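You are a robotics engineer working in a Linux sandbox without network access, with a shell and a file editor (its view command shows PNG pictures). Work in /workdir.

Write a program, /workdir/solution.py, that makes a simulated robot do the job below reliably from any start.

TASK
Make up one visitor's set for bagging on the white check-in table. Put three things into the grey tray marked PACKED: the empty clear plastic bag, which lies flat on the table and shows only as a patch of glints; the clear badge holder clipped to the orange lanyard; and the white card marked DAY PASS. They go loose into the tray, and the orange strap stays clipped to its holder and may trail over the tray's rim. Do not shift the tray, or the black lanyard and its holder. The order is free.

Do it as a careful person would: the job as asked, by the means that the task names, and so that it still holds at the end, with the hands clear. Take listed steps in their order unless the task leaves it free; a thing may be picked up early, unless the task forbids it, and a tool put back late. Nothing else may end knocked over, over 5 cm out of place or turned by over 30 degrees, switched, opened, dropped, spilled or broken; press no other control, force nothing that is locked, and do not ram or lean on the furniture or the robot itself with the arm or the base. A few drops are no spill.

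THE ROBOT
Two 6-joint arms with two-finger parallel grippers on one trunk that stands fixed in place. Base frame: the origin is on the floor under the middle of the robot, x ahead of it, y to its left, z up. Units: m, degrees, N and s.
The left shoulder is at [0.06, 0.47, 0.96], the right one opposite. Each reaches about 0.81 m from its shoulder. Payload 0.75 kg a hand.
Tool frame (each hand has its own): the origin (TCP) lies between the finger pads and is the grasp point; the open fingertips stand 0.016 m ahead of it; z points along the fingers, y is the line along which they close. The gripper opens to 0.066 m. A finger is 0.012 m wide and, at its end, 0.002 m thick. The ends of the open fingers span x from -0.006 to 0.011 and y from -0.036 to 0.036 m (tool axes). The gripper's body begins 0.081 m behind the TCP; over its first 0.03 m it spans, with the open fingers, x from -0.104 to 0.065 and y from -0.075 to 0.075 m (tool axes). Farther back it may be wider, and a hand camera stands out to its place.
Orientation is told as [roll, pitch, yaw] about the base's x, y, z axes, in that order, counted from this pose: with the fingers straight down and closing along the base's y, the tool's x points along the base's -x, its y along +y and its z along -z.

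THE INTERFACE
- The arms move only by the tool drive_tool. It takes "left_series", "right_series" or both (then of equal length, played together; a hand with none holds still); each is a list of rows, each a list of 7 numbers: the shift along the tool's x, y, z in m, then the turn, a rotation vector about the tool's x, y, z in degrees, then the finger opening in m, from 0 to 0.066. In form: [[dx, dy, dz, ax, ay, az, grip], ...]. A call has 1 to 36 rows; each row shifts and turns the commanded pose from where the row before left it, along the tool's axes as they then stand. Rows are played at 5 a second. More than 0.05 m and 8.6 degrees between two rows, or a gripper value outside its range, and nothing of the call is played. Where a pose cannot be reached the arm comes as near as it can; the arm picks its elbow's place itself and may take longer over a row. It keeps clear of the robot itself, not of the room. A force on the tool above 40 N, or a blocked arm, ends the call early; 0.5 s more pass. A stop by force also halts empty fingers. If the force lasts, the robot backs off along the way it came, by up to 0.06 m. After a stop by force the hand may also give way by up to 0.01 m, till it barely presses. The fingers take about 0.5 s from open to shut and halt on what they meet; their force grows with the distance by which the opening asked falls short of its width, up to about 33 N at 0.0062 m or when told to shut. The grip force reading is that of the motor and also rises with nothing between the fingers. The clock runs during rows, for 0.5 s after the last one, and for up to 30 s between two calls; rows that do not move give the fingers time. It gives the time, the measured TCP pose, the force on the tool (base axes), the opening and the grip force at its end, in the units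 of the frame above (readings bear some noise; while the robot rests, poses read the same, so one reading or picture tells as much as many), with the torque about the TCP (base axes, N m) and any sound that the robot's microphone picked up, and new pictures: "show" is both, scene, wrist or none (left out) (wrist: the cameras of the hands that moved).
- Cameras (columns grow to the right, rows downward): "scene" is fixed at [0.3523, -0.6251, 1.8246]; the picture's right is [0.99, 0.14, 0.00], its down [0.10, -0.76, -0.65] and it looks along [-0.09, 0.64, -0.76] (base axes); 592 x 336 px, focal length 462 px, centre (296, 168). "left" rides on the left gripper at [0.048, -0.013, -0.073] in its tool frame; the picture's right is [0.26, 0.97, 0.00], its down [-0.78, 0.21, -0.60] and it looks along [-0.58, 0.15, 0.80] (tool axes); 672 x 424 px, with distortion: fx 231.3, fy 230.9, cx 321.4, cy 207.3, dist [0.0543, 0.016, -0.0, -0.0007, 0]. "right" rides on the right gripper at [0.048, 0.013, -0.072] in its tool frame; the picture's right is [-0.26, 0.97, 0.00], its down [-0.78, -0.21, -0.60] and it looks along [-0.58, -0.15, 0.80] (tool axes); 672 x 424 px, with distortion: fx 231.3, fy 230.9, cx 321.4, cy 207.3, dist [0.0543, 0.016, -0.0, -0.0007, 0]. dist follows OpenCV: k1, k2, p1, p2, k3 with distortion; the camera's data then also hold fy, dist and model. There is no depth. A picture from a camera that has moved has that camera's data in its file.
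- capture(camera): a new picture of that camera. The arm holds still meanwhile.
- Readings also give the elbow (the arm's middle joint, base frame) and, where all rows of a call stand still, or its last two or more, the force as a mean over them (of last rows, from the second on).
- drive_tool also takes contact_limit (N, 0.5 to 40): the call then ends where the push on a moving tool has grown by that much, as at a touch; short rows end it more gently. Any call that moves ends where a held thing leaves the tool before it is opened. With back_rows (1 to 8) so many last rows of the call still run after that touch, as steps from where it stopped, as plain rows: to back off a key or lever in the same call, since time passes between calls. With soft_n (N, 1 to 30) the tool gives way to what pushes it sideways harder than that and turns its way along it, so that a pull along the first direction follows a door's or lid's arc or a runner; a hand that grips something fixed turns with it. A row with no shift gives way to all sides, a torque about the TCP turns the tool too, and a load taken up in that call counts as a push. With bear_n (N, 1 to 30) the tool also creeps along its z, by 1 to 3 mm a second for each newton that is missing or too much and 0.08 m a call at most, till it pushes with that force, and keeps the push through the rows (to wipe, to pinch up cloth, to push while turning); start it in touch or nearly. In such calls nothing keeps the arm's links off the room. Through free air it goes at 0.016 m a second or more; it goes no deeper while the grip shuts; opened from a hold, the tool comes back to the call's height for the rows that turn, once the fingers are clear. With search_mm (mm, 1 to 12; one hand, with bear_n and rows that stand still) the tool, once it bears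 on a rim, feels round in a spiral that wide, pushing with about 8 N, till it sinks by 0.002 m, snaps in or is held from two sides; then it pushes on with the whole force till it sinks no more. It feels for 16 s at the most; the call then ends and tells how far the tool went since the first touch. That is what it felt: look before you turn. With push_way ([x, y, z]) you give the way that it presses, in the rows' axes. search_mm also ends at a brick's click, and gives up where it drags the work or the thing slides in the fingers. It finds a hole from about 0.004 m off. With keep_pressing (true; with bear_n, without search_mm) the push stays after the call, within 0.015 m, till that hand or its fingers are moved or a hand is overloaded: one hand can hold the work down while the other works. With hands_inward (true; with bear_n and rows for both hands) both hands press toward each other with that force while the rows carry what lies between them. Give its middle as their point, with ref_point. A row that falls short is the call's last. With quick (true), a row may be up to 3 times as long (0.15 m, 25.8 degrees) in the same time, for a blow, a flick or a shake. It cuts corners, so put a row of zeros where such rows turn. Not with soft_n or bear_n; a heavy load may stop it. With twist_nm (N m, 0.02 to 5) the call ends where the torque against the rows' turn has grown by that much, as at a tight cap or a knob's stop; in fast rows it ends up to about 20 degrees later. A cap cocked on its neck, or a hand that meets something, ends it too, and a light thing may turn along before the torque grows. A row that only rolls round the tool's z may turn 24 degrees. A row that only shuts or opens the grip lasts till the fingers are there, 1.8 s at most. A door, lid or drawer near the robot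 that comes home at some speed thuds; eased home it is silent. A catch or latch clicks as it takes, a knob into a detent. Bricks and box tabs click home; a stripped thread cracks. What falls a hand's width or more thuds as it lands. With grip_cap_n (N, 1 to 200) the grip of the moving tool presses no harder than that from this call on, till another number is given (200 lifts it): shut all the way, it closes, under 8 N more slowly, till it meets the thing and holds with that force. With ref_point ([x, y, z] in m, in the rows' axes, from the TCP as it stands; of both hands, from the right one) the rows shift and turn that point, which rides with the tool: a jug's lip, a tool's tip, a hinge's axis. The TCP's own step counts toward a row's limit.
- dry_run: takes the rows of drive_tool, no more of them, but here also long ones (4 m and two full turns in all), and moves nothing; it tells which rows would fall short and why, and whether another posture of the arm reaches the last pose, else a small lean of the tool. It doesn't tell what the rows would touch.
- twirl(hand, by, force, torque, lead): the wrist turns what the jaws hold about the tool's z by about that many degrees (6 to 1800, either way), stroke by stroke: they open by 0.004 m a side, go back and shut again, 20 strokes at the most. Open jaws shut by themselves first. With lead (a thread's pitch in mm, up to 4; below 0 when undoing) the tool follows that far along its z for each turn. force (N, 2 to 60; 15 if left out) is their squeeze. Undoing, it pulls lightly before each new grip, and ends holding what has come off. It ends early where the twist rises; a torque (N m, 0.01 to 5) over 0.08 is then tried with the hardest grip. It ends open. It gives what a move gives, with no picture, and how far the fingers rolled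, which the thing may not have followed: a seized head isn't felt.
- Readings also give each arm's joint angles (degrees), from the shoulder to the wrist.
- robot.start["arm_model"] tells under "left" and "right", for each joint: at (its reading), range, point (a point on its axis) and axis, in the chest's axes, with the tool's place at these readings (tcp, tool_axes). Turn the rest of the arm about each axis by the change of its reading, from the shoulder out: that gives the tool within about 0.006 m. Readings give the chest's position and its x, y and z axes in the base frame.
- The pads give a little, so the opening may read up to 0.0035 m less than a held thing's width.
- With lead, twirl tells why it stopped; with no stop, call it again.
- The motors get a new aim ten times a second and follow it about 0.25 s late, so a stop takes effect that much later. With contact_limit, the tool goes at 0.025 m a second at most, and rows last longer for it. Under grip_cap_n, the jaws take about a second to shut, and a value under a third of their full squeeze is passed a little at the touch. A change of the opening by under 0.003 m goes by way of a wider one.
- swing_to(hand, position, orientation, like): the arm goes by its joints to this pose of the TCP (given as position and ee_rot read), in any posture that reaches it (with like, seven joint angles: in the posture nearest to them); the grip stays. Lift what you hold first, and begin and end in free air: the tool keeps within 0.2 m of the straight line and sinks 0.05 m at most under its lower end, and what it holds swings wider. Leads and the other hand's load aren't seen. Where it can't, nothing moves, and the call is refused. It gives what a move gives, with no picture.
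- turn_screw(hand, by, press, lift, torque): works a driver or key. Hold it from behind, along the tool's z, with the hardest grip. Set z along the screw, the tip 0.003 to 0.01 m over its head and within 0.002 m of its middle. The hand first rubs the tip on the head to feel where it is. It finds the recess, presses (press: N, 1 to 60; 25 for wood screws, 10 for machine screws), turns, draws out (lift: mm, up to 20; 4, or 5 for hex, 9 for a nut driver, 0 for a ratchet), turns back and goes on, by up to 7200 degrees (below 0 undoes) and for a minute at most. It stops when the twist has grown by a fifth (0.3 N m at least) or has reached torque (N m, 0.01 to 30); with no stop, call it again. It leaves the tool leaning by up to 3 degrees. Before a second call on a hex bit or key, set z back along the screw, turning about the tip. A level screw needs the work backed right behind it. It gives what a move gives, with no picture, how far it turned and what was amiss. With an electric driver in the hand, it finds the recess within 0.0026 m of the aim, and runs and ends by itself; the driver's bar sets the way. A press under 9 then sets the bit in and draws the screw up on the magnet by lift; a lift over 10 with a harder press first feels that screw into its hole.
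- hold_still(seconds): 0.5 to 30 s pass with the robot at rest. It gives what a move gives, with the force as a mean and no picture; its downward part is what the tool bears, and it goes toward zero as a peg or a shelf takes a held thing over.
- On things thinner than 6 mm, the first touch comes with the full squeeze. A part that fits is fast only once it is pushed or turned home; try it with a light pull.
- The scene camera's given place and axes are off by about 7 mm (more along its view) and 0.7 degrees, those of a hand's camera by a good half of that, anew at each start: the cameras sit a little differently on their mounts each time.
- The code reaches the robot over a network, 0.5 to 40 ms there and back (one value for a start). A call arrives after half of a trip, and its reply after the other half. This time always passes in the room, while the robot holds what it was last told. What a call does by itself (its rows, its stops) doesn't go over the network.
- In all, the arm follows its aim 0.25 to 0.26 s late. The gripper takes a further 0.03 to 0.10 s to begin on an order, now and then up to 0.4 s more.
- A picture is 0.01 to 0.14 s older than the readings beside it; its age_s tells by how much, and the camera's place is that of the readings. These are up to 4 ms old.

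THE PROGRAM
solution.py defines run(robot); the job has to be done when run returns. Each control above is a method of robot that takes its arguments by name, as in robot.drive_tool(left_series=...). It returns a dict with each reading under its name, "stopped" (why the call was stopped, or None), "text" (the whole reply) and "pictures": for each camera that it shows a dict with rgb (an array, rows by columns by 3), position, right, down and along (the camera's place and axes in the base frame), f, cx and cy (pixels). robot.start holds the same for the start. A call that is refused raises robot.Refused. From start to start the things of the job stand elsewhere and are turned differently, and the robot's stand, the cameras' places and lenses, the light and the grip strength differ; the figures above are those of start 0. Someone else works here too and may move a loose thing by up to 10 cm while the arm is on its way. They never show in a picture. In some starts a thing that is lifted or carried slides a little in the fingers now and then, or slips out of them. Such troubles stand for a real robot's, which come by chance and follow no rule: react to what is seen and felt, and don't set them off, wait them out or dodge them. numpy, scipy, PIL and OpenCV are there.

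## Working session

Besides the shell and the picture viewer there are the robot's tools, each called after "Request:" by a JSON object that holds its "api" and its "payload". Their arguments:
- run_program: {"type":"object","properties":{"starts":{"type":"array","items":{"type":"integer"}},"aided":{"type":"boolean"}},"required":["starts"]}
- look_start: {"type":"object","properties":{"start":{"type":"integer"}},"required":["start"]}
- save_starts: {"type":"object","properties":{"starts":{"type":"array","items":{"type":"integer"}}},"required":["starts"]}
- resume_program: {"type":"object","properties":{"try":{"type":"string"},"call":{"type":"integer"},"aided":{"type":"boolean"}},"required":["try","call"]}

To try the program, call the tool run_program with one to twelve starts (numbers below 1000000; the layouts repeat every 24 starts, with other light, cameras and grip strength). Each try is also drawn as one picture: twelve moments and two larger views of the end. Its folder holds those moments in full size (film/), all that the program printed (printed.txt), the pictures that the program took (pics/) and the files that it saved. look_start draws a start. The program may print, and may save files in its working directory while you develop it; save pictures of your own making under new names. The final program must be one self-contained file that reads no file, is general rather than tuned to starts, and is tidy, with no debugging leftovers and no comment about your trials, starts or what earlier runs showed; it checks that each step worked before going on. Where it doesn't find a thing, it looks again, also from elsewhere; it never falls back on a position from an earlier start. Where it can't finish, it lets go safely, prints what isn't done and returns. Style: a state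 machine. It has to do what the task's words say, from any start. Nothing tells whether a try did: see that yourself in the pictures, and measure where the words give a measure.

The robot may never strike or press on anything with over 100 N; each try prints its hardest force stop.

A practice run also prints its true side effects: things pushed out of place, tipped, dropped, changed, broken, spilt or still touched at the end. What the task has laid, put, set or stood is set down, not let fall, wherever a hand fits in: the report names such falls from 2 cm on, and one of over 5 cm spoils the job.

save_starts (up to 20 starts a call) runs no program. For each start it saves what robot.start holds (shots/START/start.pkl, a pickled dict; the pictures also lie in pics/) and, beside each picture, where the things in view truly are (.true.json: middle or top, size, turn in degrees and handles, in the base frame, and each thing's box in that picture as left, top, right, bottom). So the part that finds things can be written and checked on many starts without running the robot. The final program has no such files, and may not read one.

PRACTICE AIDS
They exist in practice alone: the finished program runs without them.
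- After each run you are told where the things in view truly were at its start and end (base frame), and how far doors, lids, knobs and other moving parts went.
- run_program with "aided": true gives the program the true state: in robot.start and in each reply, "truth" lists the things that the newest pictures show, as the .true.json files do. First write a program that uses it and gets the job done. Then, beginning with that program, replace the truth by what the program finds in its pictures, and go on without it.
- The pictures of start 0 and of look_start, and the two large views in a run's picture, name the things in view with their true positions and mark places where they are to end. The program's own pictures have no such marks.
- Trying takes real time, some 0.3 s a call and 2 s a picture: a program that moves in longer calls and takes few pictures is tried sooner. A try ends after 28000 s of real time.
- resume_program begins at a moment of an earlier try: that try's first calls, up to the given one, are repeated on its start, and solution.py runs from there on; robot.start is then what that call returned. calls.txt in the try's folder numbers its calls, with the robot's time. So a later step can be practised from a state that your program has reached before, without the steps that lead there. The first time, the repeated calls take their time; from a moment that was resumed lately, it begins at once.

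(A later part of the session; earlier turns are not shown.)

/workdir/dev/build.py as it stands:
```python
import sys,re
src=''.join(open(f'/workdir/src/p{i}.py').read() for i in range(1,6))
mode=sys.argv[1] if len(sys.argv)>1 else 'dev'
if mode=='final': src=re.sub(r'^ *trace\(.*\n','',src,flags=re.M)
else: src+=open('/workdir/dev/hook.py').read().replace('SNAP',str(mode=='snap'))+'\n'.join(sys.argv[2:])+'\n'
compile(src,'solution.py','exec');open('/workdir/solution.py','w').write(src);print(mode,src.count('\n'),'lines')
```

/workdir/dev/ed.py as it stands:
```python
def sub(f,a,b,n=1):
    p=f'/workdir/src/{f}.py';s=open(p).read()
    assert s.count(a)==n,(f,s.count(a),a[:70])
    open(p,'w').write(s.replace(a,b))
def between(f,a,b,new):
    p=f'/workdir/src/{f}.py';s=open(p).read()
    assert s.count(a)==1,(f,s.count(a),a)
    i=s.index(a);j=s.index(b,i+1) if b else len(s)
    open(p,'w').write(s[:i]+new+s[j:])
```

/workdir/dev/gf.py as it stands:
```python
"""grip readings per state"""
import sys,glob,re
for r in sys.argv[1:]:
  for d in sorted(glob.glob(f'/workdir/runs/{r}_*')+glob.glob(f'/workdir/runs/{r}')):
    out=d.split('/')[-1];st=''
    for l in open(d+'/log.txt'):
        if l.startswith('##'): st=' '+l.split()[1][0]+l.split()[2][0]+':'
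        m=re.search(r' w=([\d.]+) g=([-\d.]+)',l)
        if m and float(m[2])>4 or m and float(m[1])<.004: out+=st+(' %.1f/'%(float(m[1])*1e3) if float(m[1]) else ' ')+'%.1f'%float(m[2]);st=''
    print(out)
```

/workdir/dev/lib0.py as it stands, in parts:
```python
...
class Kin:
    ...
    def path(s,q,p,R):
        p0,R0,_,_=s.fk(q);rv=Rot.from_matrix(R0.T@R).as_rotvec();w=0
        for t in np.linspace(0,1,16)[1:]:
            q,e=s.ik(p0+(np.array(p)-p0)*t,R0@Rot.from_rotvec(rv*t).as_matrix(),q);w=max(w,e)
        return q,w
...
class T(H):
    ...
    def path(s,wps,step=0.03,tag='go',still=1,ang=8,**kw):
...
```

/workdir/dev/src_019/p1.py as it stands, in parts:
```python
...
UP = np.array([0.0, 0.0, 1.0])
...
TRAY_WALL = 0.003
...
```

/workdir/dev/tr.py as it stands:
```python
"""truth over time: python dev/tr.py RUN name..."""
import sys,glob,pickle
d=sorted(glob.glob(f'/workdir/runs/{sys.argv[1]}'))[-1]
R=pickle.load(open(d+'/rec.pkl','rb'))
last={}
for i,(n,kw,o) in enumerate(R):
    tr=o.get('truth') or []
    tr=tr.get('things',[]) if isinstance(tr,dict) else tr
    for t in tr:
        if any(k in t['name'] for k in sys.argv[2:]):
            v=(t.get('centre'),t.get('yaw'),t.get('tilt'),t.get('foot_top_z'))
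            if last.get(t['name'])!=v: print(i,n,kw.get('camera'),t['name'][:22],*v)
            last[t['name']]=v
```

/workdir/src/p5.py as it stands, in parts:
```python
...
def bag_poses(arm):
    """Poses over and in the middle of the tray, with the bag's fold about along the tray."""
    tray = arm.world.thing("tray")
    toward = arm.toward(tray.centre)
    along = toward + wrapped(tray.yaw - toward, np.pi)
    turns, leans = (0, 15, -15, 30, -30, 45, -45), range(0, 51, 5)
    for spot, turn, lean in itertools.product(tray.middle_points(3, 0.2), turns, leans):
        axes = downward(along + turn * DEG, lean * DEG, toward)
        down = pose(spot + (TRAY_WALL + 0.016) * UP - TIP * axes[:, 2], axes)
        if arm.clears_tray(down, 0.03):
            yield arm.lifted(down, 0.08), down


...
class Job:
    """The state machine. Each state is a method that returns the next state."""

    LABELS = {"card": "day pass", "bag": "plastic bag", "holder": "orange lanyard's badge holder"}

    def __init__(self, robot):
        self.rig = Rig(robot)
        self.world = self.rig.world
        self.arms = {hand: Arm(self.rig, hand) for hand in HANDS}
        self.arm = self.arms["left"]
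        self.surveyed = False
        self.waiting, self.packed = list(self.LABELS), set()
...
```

Request:
{"api": "run_program", "payload": {"starts": [96,97,99,103,104,105,106,115], "aided": true}}

```text
start 96: the program ran to its end; ended at 154 s after 87 calls; force stops 0; side effects: none; picture: runs/021_start96/film.png
truly, at the start (base frame, m): plastic bag middle [0.568, 0.213, 0.941], its own corners [[0.628, 0.147, 0.943], [0.652, 0.244, 0.941], [0.509, 0.279, 0.94], [0.485, 0.182, 0.941]], 100% lying open; packed tray middle [0.36, 0.007, 0.965], turned 87.0 degrees; orange lanyard's badge holder middle [0.282, -0.18, 0.942], turned 180.0 degrees; day pass middle [0.354, 0.235, 0.94], turned -56.0 degrees; swivel ring middle [0.355, -0.17, 0.942], turned to 0.0 degrees (shut 0.0, open 360.0); tape crimp middle [0.373, -0.163, 0.942], turned to -0.6 degrees (shut -170.0, open 170.0); orange lanyard middle [0.388, -0.161, 0.947], its own corners [[0.391, -0.166, 0.941], [0.391, -0.166, 0.943], [0.384, -0.148, 0.943], [0.384, -0.148, 0.941]], 75% lying open; short black lanyard middle [0.591, -0.324, 0.947], its own corners [[0.603, -0.23, 0.944], [0.621, -0.238, 0.946], [0.603, -0.23, 0.946], [0.621, -0.238, 0.944]], 80% lying open
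truly, at the end (base frame, m): plastic bag middle [0.341, 0.021, 0.955], its own corners [[0.4, -0.036, 0.952], [0.401, 0.06, 0.958], [0.3, 0.074, 0.949], [0.279, -0.005, 0.971]], 69% lying open; packed tray middle [0.36, 0.007, 0.965], turned 87.0 degrees; orange lanyard's badge holder middle [0.376, -0.021, 0.956], turned 168.0 degrees; day pass middle [0.381, 0.016, 0.943], turned -60.0 degrees; short black lanyard middle [0.591, -0.324, 0.947], its own corners [[0.603, -0.23, 0.944], [0.621, -0.238, 0.946], [0.603, -0.23, 0.946], [0.621, -0.238, 0.944]], 80% lying open; orange lanyard middle [0.404, -0.106, 0.959], its own corners [[0.432, -0.03, 0.946], [0.432, -0.03, 0.945], [0.414, -0.022, 0.945], [0.414, -0.022, 0.946]], 55% lying open
truly, parts that move: swivel ring turns from 0 (shut) to 360 (open) degrees: 0 at the start, 0 to 0 on the way, 0 at the end; tape crimp turns from -170 (shut) to 170 (open) degrees: -0.6 at the start, -0.6 to -0.6 on the way, -0.6 at the end; snap hook turns from -75 (shut) to 143 (open) degrees: 137.5 at the start, 137.5 to 137.5 on the way, 137.5 at the end; tape crimp turns from -170 (shut) to 170 (open) degrees: -0.6 at the start, -0.8 to -0.6 on the way, -0.8 at the end; tape crimp turns from -170 (shut) to 170 (open) degrees: -0.3 at the start, -0.3 to -0.3 on the way, -0.3 at the end; swivel ring turns from 0 (shut) to 360 (open) degrees: 0 at the start, 0 to 0 on the way, 0 at the end; swivel ring turns from 0 (shut) to 360 (open) degrees: 0 at the start, 0 to 0 on the way, 0 at the end; tape crimp turns from -170 (shut) to 170 (open) degrees: -40.6 at the start, -40.6 to -40.6 on the way, -40.6 at the end
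The day pass is in the tray.
The plastic bag is in the tray.
The orange lanyard's badge holder is in the tray.

start 97: the program ran to its end; ended at 162 s after 84 calls; force stops 0; side effects: none; picture: runs/021_start97/film.png
truly, at the start (base frame, m): plastic bag middle [0.618, 0.263, 0.941], its own corners [[0.678, 0.197, 0.942], [0.702, 0.294, 0.941], [0.559, 0.329, 0.94], [0.535, 0.233, 0.943]], 100% lying open; packed tray middle [0.424, 0.135, 0.965], turned 176.0 degrees; orange lanyard's badge holder middle [0.332, -0.13, 0.942], turned 180.0 degrees; day pass middle [0.466, 0.361, 0.94], turned 97.0 degrees; swivel ring middle [0.405, -0.12, 0.942], turned to 0.0 degrees (shut 0.0, open 360.0); tape crimp middle [0.423, -0.113, 0.942], turned to -0.6 degrees (shut -170.0, open 170.0); orange lanyard middle [0.438, -0.111, 0.947], its own corners [[0.441, -0.116, 0.941], [0.441, -0.116, 0.943], [0.434, -0.098, 0.943], [0.434, -0.098, 0.941]], 75% lying open; short black lanyard middle [0.641, -0.274, 0.947], its own corners [[0.653, -0.18, 0.944], [0.671, -0.188, 0.946], [0.653, -0.18, 0.946], [0.671, -0.188, 0.944]], 80% lying open
truly, at the end (base frame, m): plastic bag middle [0.449, 0.115, 0.957], its own corners [[0.511, 0.091, 0.984], [0.492, 0.176, 0.948], [0.374, 0.117, 0.955], [0.416, 0.053, 0.954]], 64% lying open; packed tray middle [0.424, 0.135, 0.965], turned 177.0 degrees; orange lanyard's badge holder middle [0.416, 0.133, 0.964], turned -135.0 degrees; day pass middle [0.444, 0.135, 0.943], turned 88.0 degrees; tape crimp middle [0.486, 0.14, 0.957], turned to 41.5 degrees (shut -170.0, open 170.0)
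truly, parts that move: swivel ring turns from 0 (shut) to 360 (open) degrees: 0 at the start, 0 to 0 on the way, 0 at the end; tape crimp turns from -170 (shut) to 170 (open) degrees: -0.6 at the start, -0.6 to 41.5 on the way, 41.5 at the end; tape crimp turns from -170 (shut) to 170 (open) degrees: -0.6 at the start, -0.6 to -0.6 on the way, -0.6 at the end; tape crimp turns from -170 (shut) to 170 (open) degrees: -0.3 at the start, -0.3 to -0.3 on the way, -0.3 at the end; snap hook turns from -75 (shut) to 143 (open) degrees: 137.5 at the start, 137.5 to 137.5 on the way, 137.5 at the end; tape crimp turns from -170 (shut) to 170 (open) degrees: -0.3 at the start, -0.3 to -0.3 on the way, -0.3 at the end; tape crimp turns from -170 (shut) to 170 (open) degrees: -35 at the start, -35 to -35 on the way, -35 at the end; tape crimp turns from -170 (shut) to 170 (open) degrees: 11.1 at the start, 11.1 to 11.1 on the way, 11.1 at the end
The day pass is in the tray.
The plastic bag is in the tray.
The orange lanyard's badge holder is in the tray.

start 99: the program ran to its end; ended at 168 s after 96 calls; force stops 0; side effects: none; picture: runs/021_start99/film.png
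truly, at the start (base frame, m): plastic bag middle [0.668, 0.263, 0.941], its own corners [[0.728, 0.197, 0.943], [0.752, 0.294, 0.941], [0.609, 0.329, 0.94], [0.585, 0.232, 0.941]], 100% lying open; packed tray middle [0.467, 0.07, 0.965], turned 84.0 degrees; orange lanyard's badge holder middle [0.382, -0.13, 0.942], turned 180.0 degrees; day pass middle [0.453, 0.421, 0.94], turned -26.0 degrees; swivel ring middle [0.455, -0.12, 0.942], turned to 0.0 degrees (shut 0.0, open 360.0); tape crimp middle [0.473, -0.113, 0.942], turned to -0.6 degrees (shut -170.0, open 170.0)
truly, at the end (base frame, m): plastic bag middle [0.433, 0.051, 0.958], its own corners [[0.494, 0.005, 0.962], [0.492, 0.1, 0.947], [0.366, 0.09, 0.97], [0.378, 0.009, 0.987]], 71% lying open; packed tray middle [0.467, 0.07, 0.965], turned 84.0 degrees; orange lanyard's badge holder middle [0.481, 0.098, 0.956], turned -155.0 degrees; day pass middle [0.481, 0.05, 0.943], turned -17.0 degrees
truly, parts that move: swivel ring turns from 0 (shut) to 360 (open) degrees: 0 at the start, 0 to 0 on the way, 0 at the end; tape crimp turns from -170 (shut) to 170 (open) degrees: -0.6 at the start, -0.6 to -0.3 on the way, -0.3 at the end; tape crimp turns from -170 (shut) to 170 (open) degrees: -0.6 at the start, -0.6 to -0.6 on the way, -0.6 at the end; swivel ring turns from 0 (shut) to 360 (open) degrees: 0 at the start, 0 to 0 on the way, 0 at the end; snap hook turns from -75 (shut) to 143 (open) degrees: 137.5 at the start, 137.5 to 137.5 on the way, 137.5 at the end; swivel ring turns from 0 (shut) to 360 (open) degrees: 0 at the start, 0 to 0 on the way, 0 at the end; tape crimp turns from -170 (shut) to 170 (open) degrees: -0.3 at the start, -0.3 to -0.3 on the way, -0.3 at the end;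 tape crimp turns from -170 (shut) to 170 (open) degrees: -0.9 at the start, -0.9 to -0.9 on the way, -0.9 at the end
The day pass is in the tray.
The plastic bag is in the tray.
The orange lanyard's badge holder is in the tray.

start 103: the program ran to its end; ended at 160 s after 88 calls; force stops 0; side effects: none; picture: runs/021_start103/film.png
truly, at the start (base frame, m): plastic bag middle [0.568, 0.263, 0.941], its own corners [[0.628, 0.197, 0.942], [0.652, 0.294, 0.941], [0.509, 0.329, 0.94], [0.485, 0.233, 0.943]], 100% lying open; packed tray middle [0.41, 0.09, 0.965], turned -90.0 degrees; orange lanyard's badge holder middle [0.282, -0.13, 0.942], turned 180.0 degrees; day pass middle [0.41, 0.268, 0.94], turned 149.0 degrees; orange lanyard middle [0.388, -0.111, 0.947], its own corners [[0.391, -0.116, 0.941], [0.391, -0.116, 0.943], [0.384, -0.098, 0.943], [0.384, -0.098, 0.941]], 75% lying open; tape crimp middle [0.373, -0.113, 0.942], turned to -0.6 degrees (shut -170.0, open 170.0); swivel ring middle [0.355, -0.12, 0.942], turned to 0.0 degrees (shut 0.0, open 360.0); short black lanyard middle [0.591, -0.274, 0.947], its own corners [[0.603, -0.18, 0.944], [0.621, -0.188, 0.946], [0.603, -0.18, 0.946], [0.621, -0.188, 0.944]], 80% lying open
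truly, at the end (base frame, m): plastic bag middle [0.469, 0.055, 0.956], its own corners [[0.511, 0.008, 0.984], [0.533, 0.096, 0.961], [0.398, 0.087, 0.944], [0.419, 0.008, 0.956]], 64% lying open; packed tray middle [0.41, 0.09, 0.965], turned -90.0 degrees; orange lanyard's badge holder middle [0.411, 0.1, 0.95], turned -146.0 degrees; day pass middle [0.427, 0.066, 0.943], turned 157.0 degrees; short black lanyard middle [0.591, -0.274, 0.947], its own corners [[0.603, -0.18, 0.944], [0.621, -0.188, 0.946], [0.603, -0.18, 0.946], [0.621, -0.188, 0.944]], 80% lying open
truly, parts that move: tape crimp turns from -170 (shut) to 170 (open) degrees: -0.6 at the start, -0.6 to -0.3 on the way, -0.3 at the end; swivel ring turns from 0 (shut) to 360 (open) degrees: 0 at the start, 0 to 0 on the way, 0 at the end; tape crimp turns from -170 (shut) to 170 (open) degrees: -0.6 at the start, -0.6 to -0.4 on the way, -0.4 at the end; tape crimp turns from -170 (shut) to 170 (open) degrees: -0.3 at the start, -0.3 to -0.3 on the way, -0.3 at the end; snap hook turns from -75 (shut) to 143 (open) degrees: 137.5 at the start, 137.5 to 137.5 on the way, 137.5 at the end; tape crimp turns from -170 (shut) to 170 (open) degrees: -38.1 at the start, -38.1 to -38.1 on the way, -38.1 at the end; tape crimp turns from -170 (shut) to 170 (open) degrees: 7.1 at the start, 7.1 to 7.1 on the way, 7.1 at the end; tape crimp turns from -170 (shut) to 170 (open) degrees: 70.8 at the start, 70.8 to 70.8 on the way, 70.8 at the end
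The day pass is in the tray.
The plastic bag is in the tray.
The orange lanyard's badge holder is in the tray.

start 104: the program ran to its end; ended at 155 s after 88 calls; force stops 0; side effects: none; picture: runs/021_start104/film.png
truly, at the start (base frame, m): plastic bag middle [0.618, 0.213, 0.941], its own corners [[0.678, 0.147, 0.943], [0.702, 0.244, 0.941], [0.559, 0.279, 0.94], [0.535, 0.182, 0.941]], 100% lying open; packed tray middle [0.391, 0.012, 0.965], turned -173.0 degrees; orange lanyard's badge holder middle [0.332, -0.18, 0.942], turned 180.0 degrees; day pass middle [0.408, 0.256, 0.94], turned 89.0 degrees; orange lanyard middle [0.438, -0.161, 0.947], its own corners [[0.441, -0.166, 0.941], [0.441, -0.166, 0.943], [0.434, -0.147, 0.943], [0.434, -0.147, 0.941]], 75% lying open; short black lanyard middle [0.641, -0.324, 0.947], its own corners [[0.653, -0.23, 0.944], [0.671, -0.238, 0.946], [0.653, -0.23, 0.946], [0.671, -0.238, 0.944]], 80% lying open
truly, at the end (base frame, m): plastic bag middle [0.377, 0.024, 0.952], its own corners [[0.355, -0.05, 0.968], [0.442, -0.013, 0.943], [0.395, 0.096, 0.954], [0.322, 0.077, 0.951]], 73% lying open; packed tray middle [0.391, 0.012, 0.965], turned -172.0 degrees; orange lanyard's badge holder middle [0.403, 0.007, 0.96], turned 179.0 degrees; day pass middle [0.396, 0.017, 0.943], turned 97.0 degrees; short black lanyard middle [0.641, -0.324, 0.947], its own corners [[0.653, -0.23, 0.944], [0.671, -0.238, 0.946], [0.653, -0.23, 0.946], [0.671, -0.238, 0.944]], 80% lying open
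truly, parts that move: tape crimp turns from -170 (shut) to 170 (open) degrees: -0.3 at the start, -0.3 to -0.3 on the way, -0.3 at the end; snap hook turns from -75 (shut) to 143 (open) degrees: 137.5 at the start, 137.5 to 137.5 on the way, 137.5 at the end; swivel ring turns from 0 (shut) to 360 (open) degrees: 0 at the start, 0 to 0 on the way, 0 at the end; tape crimp turns from -170 (shut) to 170 (open) degrees: -0.6 at the start, -0.6 to -0.6 on the way, -0.6 at the end; tape crimp turns from -170 (shut) to 170 (open) degrees: -0.3 at the start, -0.3 to -0.3 on the way, -0.3 at the end; tape crimp turns from -170 (shut) to 170 (open) degrees: -0.3 at the start, -0.3 to -0.3 on the way, -0.3 at the end; tape crimp turns from -170 (shut) to 170 (open) degrees: -36 at the start, -36 to -36 on the way, -36 at the end; tape crimp turns from -170 (shut) to 170 (open) degrees: -9.3 at the start, -9.3 to -9.3 on the way, -9.3 at the end
The day pass is in the tray.
The plastic bag is in the tray.
The orange lanyard's badge holder is in the tray.

start 105: the program ran to its end; ended at 155 s after 86 calls; force stops 0; side effects: none; picture: runs/021_start105/film.png
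truly, at the start (base frame, m): plastic bag middle [0.668, 0.263, 0.941], its own corners [[0.728, 0.197, 0.943], [0.752, 0.294, 0.941], [0.609, 0.329, 0.94], [0.585, 0.232, 0.941]], 100% lying open; packed tray middle [0.51, 0.09, 0.965], turned -90.0 degrees; orange lanyard's badge holder middle [0.382, -0.13, 0.942], turned 180.0 degrees; day pass middle [0.413, 0.42, 0.94], turned -123.0 degrees; swivel ring middle [0.455, -0.12, 0.942], turned to 0.0 degrees (shut 0.0, open 360.0); tape crimp middle [0.473, -0.113, 0.942], turned to -0.6 degrees (shut -170.0, open 170.0); orange lanyard middle [0.488, -0.111, 0.947], its own corners [[0.491, -0.116, 0.941], [0.491, -0.116, 0.943], [0.484, -0.098, 0.943], [0.484, -0.098, 0.941]], 75% lying open
truly, at the end (base frame, m): plastic bag middle [0.502, 0.103, 0.951], its own corners [[0.543, 0.034, 0.96], [0.579, 0.125, 0.944], [0.458, 0.169, 0.962], [0.427, 0.081, 0.95]], 84% lying open; packed tray middle [0.51, 0.09, 0.965], turned -90.0 degrees; orange lanyard's badge holder middle [0.473, 0.077, 0.958], turned -142.0 degrees; day pass middle [0.541, 0.092, 0.943], turned -116.0 degrees
truly, parts that move: swivel ring turns from 0 (shut) to 360 (open) degrees: 0 at the start, 0 to 0 on the way, 0 at the end; tape crimp turns from -170 (shut) to 170 (open) degrees: -0.6 at the start, -0.6 to -0.3 on the way, -0.3 at the end; snap hook turns from -75 (shut) to 143 (open) degrees: 137.5 at the start, 137.5 to 137.5 on the way, 137.5 at the end; tape crimp turns from -170 (shut) to 170 (open) degrees: -0.6 at the start, -0.6 to -0.6 on the way, -0.6 at the end; tape crimp turns from -170 (shut) to 170 (open) degrees: -0.3 at the start, -0.3 to -0.3 on the way, -0.3 at the end; tape crimp turns from -170 (shut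) to 170 (open) degrees: -0.2 at the start, -0.2 to -0.2 on the way, -0.2 at the end; tape crimp turns from -170 (shut) to 170 (open) degrees: -45.7 at the start, -45.7 to -45.7 on the way, -45.7 at the end; tape crimp turns from -170 (shut) to 170 (open) degrees: 15 at the start, 15 to 15 on the way, 15 at the end
The day pass is in the tray.
The plastic bag is in the tray.
The orange lanyard's badge holder is in the tray.

start 106: the program ran to its end; ended at 156 s after 86 calls; force stops 0; side effects: none; picture: runs/021_start106/film.png
truly, at the start (base frame, m): plastic bag middle [0.568, 0.163, 0.941], its own corners [[0.628, 0.097, 0.943], [0.652, 0.194, 0.941], [0.509, 0.229, 0.94], [0.485, 0.132, 0.941]], 100% lying open; packed tray middle [0.35, -0.001, 0.965], turned -171.0 degrees; orange lanyard's badge holder middle [0.282, -0.23, 0.942], turned 180.0 degrees; day pass middle [0.327, 0.27, 0.94], turned -143.0 degrees; swivel ring middle [0.355, -0.22, 0.942], turned to 0.0 degrees (shut 0.0, open 360.0); tape crimp middle [0.373, -0.213, 0.942], turned to -0.6 degrees (shut -170.0, open 170.0); orange lanyard middle [0.388, -0.211, 0.947], its own corners [[0.391, -0.216, 0.941], [0.391, -0.216, 0.943], [0.384, -0.198, 0.943], [0.384, -0.198, 0.941]], 75% lying open; short black lanyard middle [0.591, -0.374, 0.947], its own corners [[0.603, -0.28, 0.944], [0.621, -0.288, 0.946], [0.603, -0.28, 0.946], [0.621, -0.288, 0.944]], 80% lying open; tape crimp middle [0.618, -0.269, 0.945], turned to -0.3 degrees (shut -170.0, open 170.0)
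truly, at the end (base frame, m): plastic bag middle [0.335, 0.008, 0.954], its own corners [[0.305, -0.065, 0.955], [0.397, -0.033, 0.944], [0.352, 0.078, 0.973], [0.283, 0.056, 0.954]], 65% lying open; packed tray middle [0.35, -0.001, 0.965], turned -170.0 degrees; orange lanyard's badge holder middle [0.363, -0.006, 0.962], turned 179.0 degrees; day pass middle [0.376, -0.018, 0.943], turned -174.0 degrees; short black lanyard middle [0.591, -0.374, 0.947], its own corners [[0.603, -0.28, 0.944], [0.621, -0.288, 0.946], [0.603, -0.28, 0.946], [0.621, -0.288, 0.944]], 80% lying open; orange lanyard middle [0.403, -0.129, 0.96], its own corners [[0.416, -0.015, 0.963], [0.417, -0.016, 0.964], [0.424, -0.019, 0.945], [0.423, -0.018, 0.945]], 65% lying open; tape crimp middle [0.618, -0.269, 0.945], turned to -0.3 degrees (shut -170.0, open 170.0)
truly, parts that move: swivel ring turns from 0 (shut) to 360 (open) degrees: 0 at the start, 0 to 0 on the way, 0 at the end; tape crimp turns from -170 (shut) to 170 (open) degrees: -0.6 at the start, -0.6 to -0.6 on the way, -0.6 at the end; tape crimp turns from -170 (shut) to 170 (open) degrees: -0.3 at the start, -0.3 to -0.3 on the way, -0.3 at the end; swivel ring turns from 0 (shut) to 360 (open) degrees: 0 at the start, 0 to 0 on the way, 0 at the end; swivel ring turns from 0 (shut) to 360 (open) degrees: 0 at the start, 0 to 0 on the way, 0 at the end; snap hook turns from -75 (shut) to 143 (open) degrees: 137.5 at the start, 137.5 to 137.5 on the way, 137.5 at the end; tape crimp turns from -170 (shut) to 170 (open) degrees: -0.6 at the start, -0.6 to -0.3 on the way, -0.3 at the end; swivel ring turns from 0 (shut) to 360 (open) degrees: -2.1 at the start, -2.1 to -2.1 on the way, -2.1 at the end
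The day pass is in the tray.
The plastic bag is in the tray.
The orange lanyard's badge holder is in the tray.

start 115: the program ran to its end; ended at 165 s after 90 calls; force stops 0; side effects: none; picture: runs/021_start115/film.png
truly, at the start (base frame, m): plastic bag middle [0.618, 0.213, 0.941], its own corners [[0.678, 0.147, 0.943], [0.702, 0.244, 0.941], [0.559, 0.279, 0.94], [0.535, 0.182, 0.941]], 100% lying open; packed tray middle [0.527, 0.026, 0.965], turned -92.0 degrees; orange lanyard's badge holder middle [0.332, -0.18, 0.942], turned 180.0 degrees; day pass middle [0.441, 0.281, 0.94], turned 17.0 degrees; swivel ring middle [0.405, -0.17, 0.942], turned to 0.0 degrees (shut 0.0, open 360.0); tape crimp middle [0.423, -0.163, 0.942], turned to -0.6 degrees (shut -170.0, open 170.0); orange lanyard middle [0.438, -0.161, 0.947], its own corners [[0.441, -0.166, 0.941], [0.441, -0.166, 0.943], [0.434, -0.148, 0.943], [0.434, -0.148, 0.941]], 75% lying open; short black lanyard middle [0.641, -0.324, 0.947], its own corners [[0.653, -0.23, 0.944], [0.671, -0.238, 0.946], [0.653, -0.23, 0.946], [0.671, -0.238, 0.944]], 80% lying open
truly, at the end (base frame, m): plastic bag middle [0.491, 0.039, 0.959], its own corners [[0.558, -0.011, 0.952], [0.552, 0.087, 0.943], [0.425, 0.071, 0.967], [0.424, 0.025, 0.984]], 73% lying open; packed tray middle [0.527, 0.026, 0.965], turned -92.0 degrees; orange lanyard's badge holder middle [0.536, 0.037, 0.966], turned -152.0 degrees; day pass middle [0.556, 0.026, 0.943], turned 5.0 degrees; short black lanyard middle [0.641, -0.324, 0.947], its own corners [[0.653, -0.23, 0.944], [0.671, -0.238, 0.946], [0.653, -0.23, 0.946], [0.671, -0.238, 0.944]], 80% lying open
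truly, parts that move: swivel ring turns from 0 (shut) to 360 (open) degrees: 0 at the start, 0 to 0 on the way, 0 at the end; tape crimp turns from -170 (shut) to 170 (open) degrees: -0.6 at the start, -0.6 to -0.6 on the way, -0.6 at the end; tape crimp turns from -170 (shut) to 170 (open) degrees: -0.6 at the start, -0.6 to -0.6 on the way, -0.6 at the end; swivel ring turns from 0 (shut) to 360 (open) degrees: 0 at the start, 0 to 0 on the way, 0 at the end; snap hook turns from -75 (shut) to 143 (open) degrees: 137.5 at the start, 137.5 to 137.5 on the way, 137.5 at the end; swivel ring turns from 0 (shut) to 360 (open) degrees: 0 at the start, 0 to 0 on the way, 0 at the end; tape crimp turns from -170 (shut) to 170 (open) degrees: -0.3 at the start, -0.3 to -0.3 on the way, -0.3 at the end; tape crimp turns from -170 (shut) to 170 (open) degrees: -0.2 at the start, -0.2 to -0.2 on the way, -0.2 at the end
The day pass is in the tray.
The plastic bag is in the tray.
The orange lanyard's badge holder is in the tray.
```

```bash
cd /workdir && python dev/bg.py 021 | head -8; python dev/gf.py 021 | sed 's/Ic:.*Pc/Pc/'; python dev/tr.py 021_start103 bag holder tray | tail
```

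```text
021_start103 mid [-3. -4. 15.] gap 28 zc [16.  7. 10. 36.] ft None | mid [ 59. -35.  16.] gap -23 zc [44. 21.  4. 16.] ft None
021_start104 mid [ 9.  3. 14.] gap 28 zc [ 3. 16.  9. 31.] ft None | mid [-12.  14.  12.] gap 17 zc [ 3. 14. 11. 28.] ft None
021_start105 mid [-8.  7. 12.] gap 25 zc [15. 14. 19. 13.] ft None | mid [-8. 13. 11.] gap 17 zc [ 4. 22. 10. 20.] ft None
021_start106 mid [-5.  7. 14.] gap 27 zc [ 5. 31. 16. 16.] ft None | mid [-13.  11.  14.] gap 23 zc [ 4. 33. 14. 15.] ft None
021_start115 mid [11. 12. 14.] gap 7 zc [ 5. 17. 15. 24.] ft None | mid [-36.  12.  19.] gap -4 zc [12.  3. 27. 44.] ft None
021_start96 mid [ 4. -5. 15.] gap 22 zc [10. 22. 12. 26.] ft None | mid [-20.  13.  15.] gap 20 zc [18.  9. 31. 12.] ft None
021_start97 mid [ 1. 10. 18.] gap 32 zc [19. 47. 16. 46.] ft None | mid [ 26. -19.  17.] gap 18 zc [44.  8. 15. 14.] ft None
021_start99 mid [-10.  -4.  13.] gap 21 zc [24. 18.  9. 19.] ft None | mid [-32. -22.  18.] gap -3 zc [22.  7. 30. 47.] ft None
021_start103 Pc: 0.6/27.3 25.5 Lc: 25.6 25.1 25.6 Pb: 2.2/6.2 1.9/5.4 Lb: 1.9/4.9 1.9/5.6 1.9/5.4 Sh: 21.5 Ph: 3.4/27.6 2.1/27.2 Lh: 2.1/27.0 2.1/26.7 2.2/26.9
021_start104 Pc: 29.3 29.1 Lc: 29.0 29.0 28.7 Pb: 1.7/21.3 1.7/20.9 Lb: 1.7/21.9 1.7/21.3 1.7/21.0 Sh: 21.6 Ph: 2.9/31.2 2.2/31.3 Lh: 2.2/30.7 2.2/31.1 2.2/30.8
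021_start105 Pc: 0.3/33.7 31.0 Lc: 31.3 30.8 30.4 Pb: 1.8/11.8 1.8/11.5 Lb: 1.8/11.8 1.8/11.5 1.8/11.6 Sh: 24.4 Ph: 2.8/33.3 2.1/33.2 Lh: 2.1/33.1 2.1/33.0 2.1/32.6
021_start106 Pc: 0.5/33.5 31.0 Lc: 31.3 30.6 30.5 Pb: 1.8/20.4 1.8/20.6 Lb: 1.8/20.6 1.8/20.6 1.8/20.7 Ih: 22.6 Ph: 2.7/32.8 2.0/33.2 Lh: 2.0/32.8 2.0/32.4 2.0/33.1
021_start115 Pc: 0.1/32.5 30.5 Lc: 31.0 30.8 31.2 Pb: 2.4/6.3 2.0/5.7 Lb: 2.0/4.6 2.0/5.1 2.0/4.8 Ih: 22.5 Ph: 3.1/33.2 2.0/32.8 Lh: 2.0/32.8 2.0/33.0 2.0/33.1
021_start96 Pc: 0.3/27.0 25.5 Lc: 25.2 25.1 25.2 Pb: 1.7/19.4 1.7/19.3 Lb: 1.7/19.0 1.7/18.5 1.7/19.1 Ih: 21.0 Ph: 3.5/27.3 2.0/26.8 Lh: 2.0/26.2 2.3/27.1 4.9/26.8
021_start97 Pc: 0.2/24.3 22.6 Lc: 23.4 22.7 22.4 Pb: 3.0/5.3 2.3/4.3 Lb: 2.3/4.6 2.3/4.5 2.3/3.7 Ih: 18.8 Ph: 3.2/24.1 2.3/24.2 Lh: 2.3/24.0 2.3/23.6 2.3/24.1
021_start99 Pc: 0.4/33.0 31.0 Lc: 31.2 31.0 30.6 Pb: 1.9/10.9 1.9/10.5 Lb: 1.9/10.5 1.9/11.2 1.9/10.7 Ih: 25.7 Ph: 3.4/32.9 2.0/33.1 Lh: 2.0/33.4 2.0/33.2 2.4/32.9
79 drive_tool None orange lanyard's badge [0.283, -0.13, 0.972] 180.0 12 [0.959, 0.985]
80 drive_tool None orange lanyard's badge [0.419, 0.079, 1.111] -143.0 40 [1.076, 1.146]
81 drive_tool None plastic bag [0.396, 0.061, 0.959] None None None
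81 drive_tool None orange lanyard's badge [0.427, 0.102, 1.001] -143.0 38 [0.968, 1.035]
82 drive_tool None plastic bag [0.471, 0.058, 0.957] None None None
82 drive_tool None orange lanyard's badge [0.422, 0.105, 0.982] -143.0 38 [0.948, 1.015]
83 drive_tool None plastic bag [0.471, 0.059, 0.957] None None None
83 drive_tool None orange lanyard's badge [0.421, 0.106, 0.977] -144.0 36 [0.941, 1.012]
84 drive_tool None plastic bag [0.469, 0.055, 0.956] None None None
84 drive_tool None orange lanyard's badge [0.411, 0.1, 0.95] -146.0 8 [0.943, 0.958]
```

View /workdir/runs/021_start103/film.png

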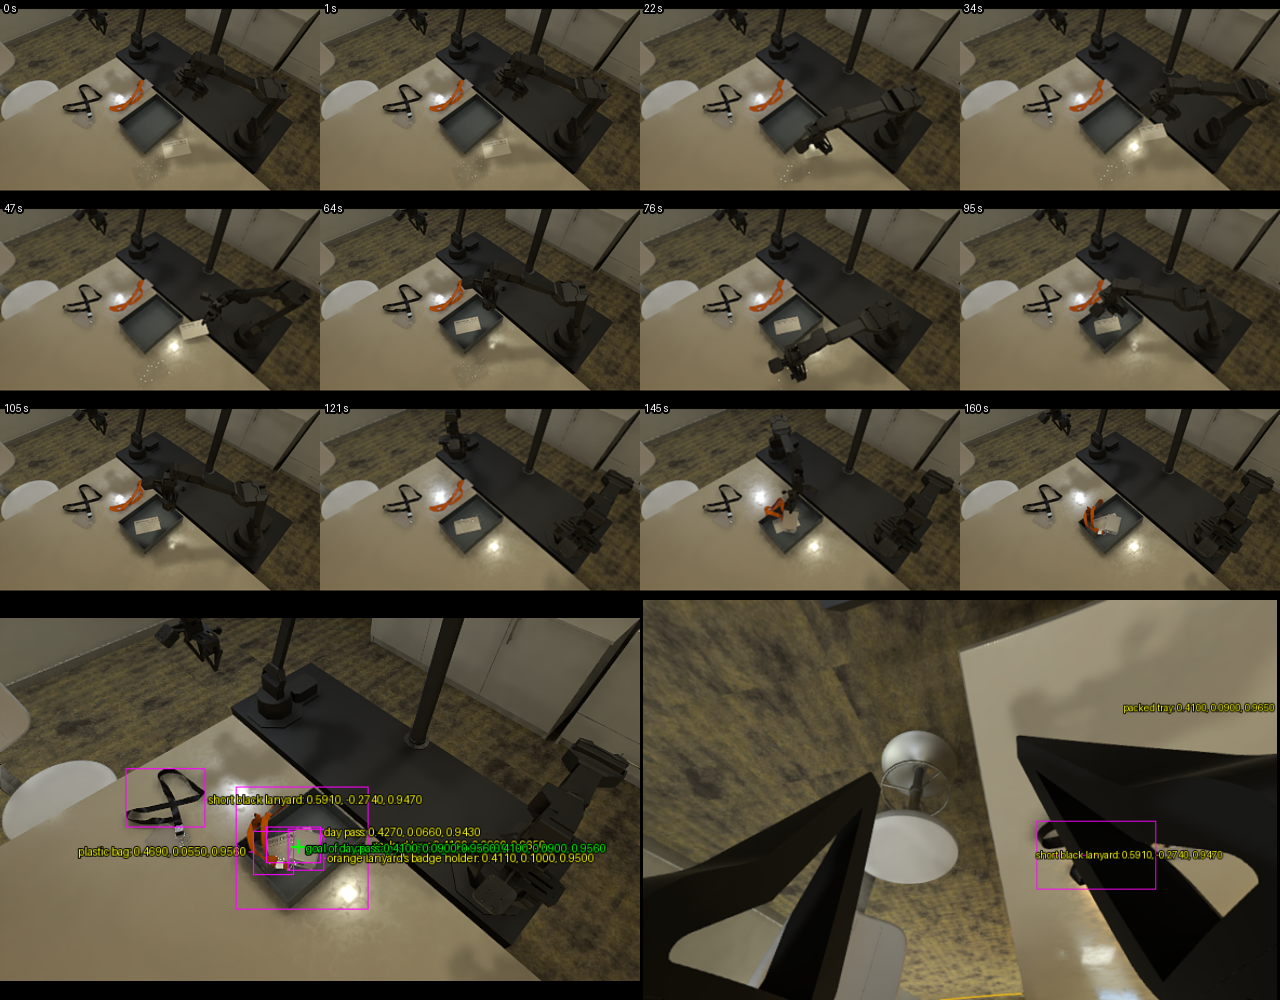

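```bash
cd /workdir && cat > /tmp/e.py <<'E'
import sys;sys.path.insert(0,'dev')
from ed import *
sub('p5','''{"card": "day pass", "bag": "plastic bag", "holder": "orange lanyard's badge holder"}''','''{"card": "day pass", "holder": "orange lanyard's badge holder", "bag": "plastic bag"}''')
sub('p5','''(TRAY_WALL + 0.016) * UP''','''(TRAY_WALL + 0.022) * UP''')
E
python /tmp/e.py; python dev/build.py dev
```

```text
dev 1517 lines
```

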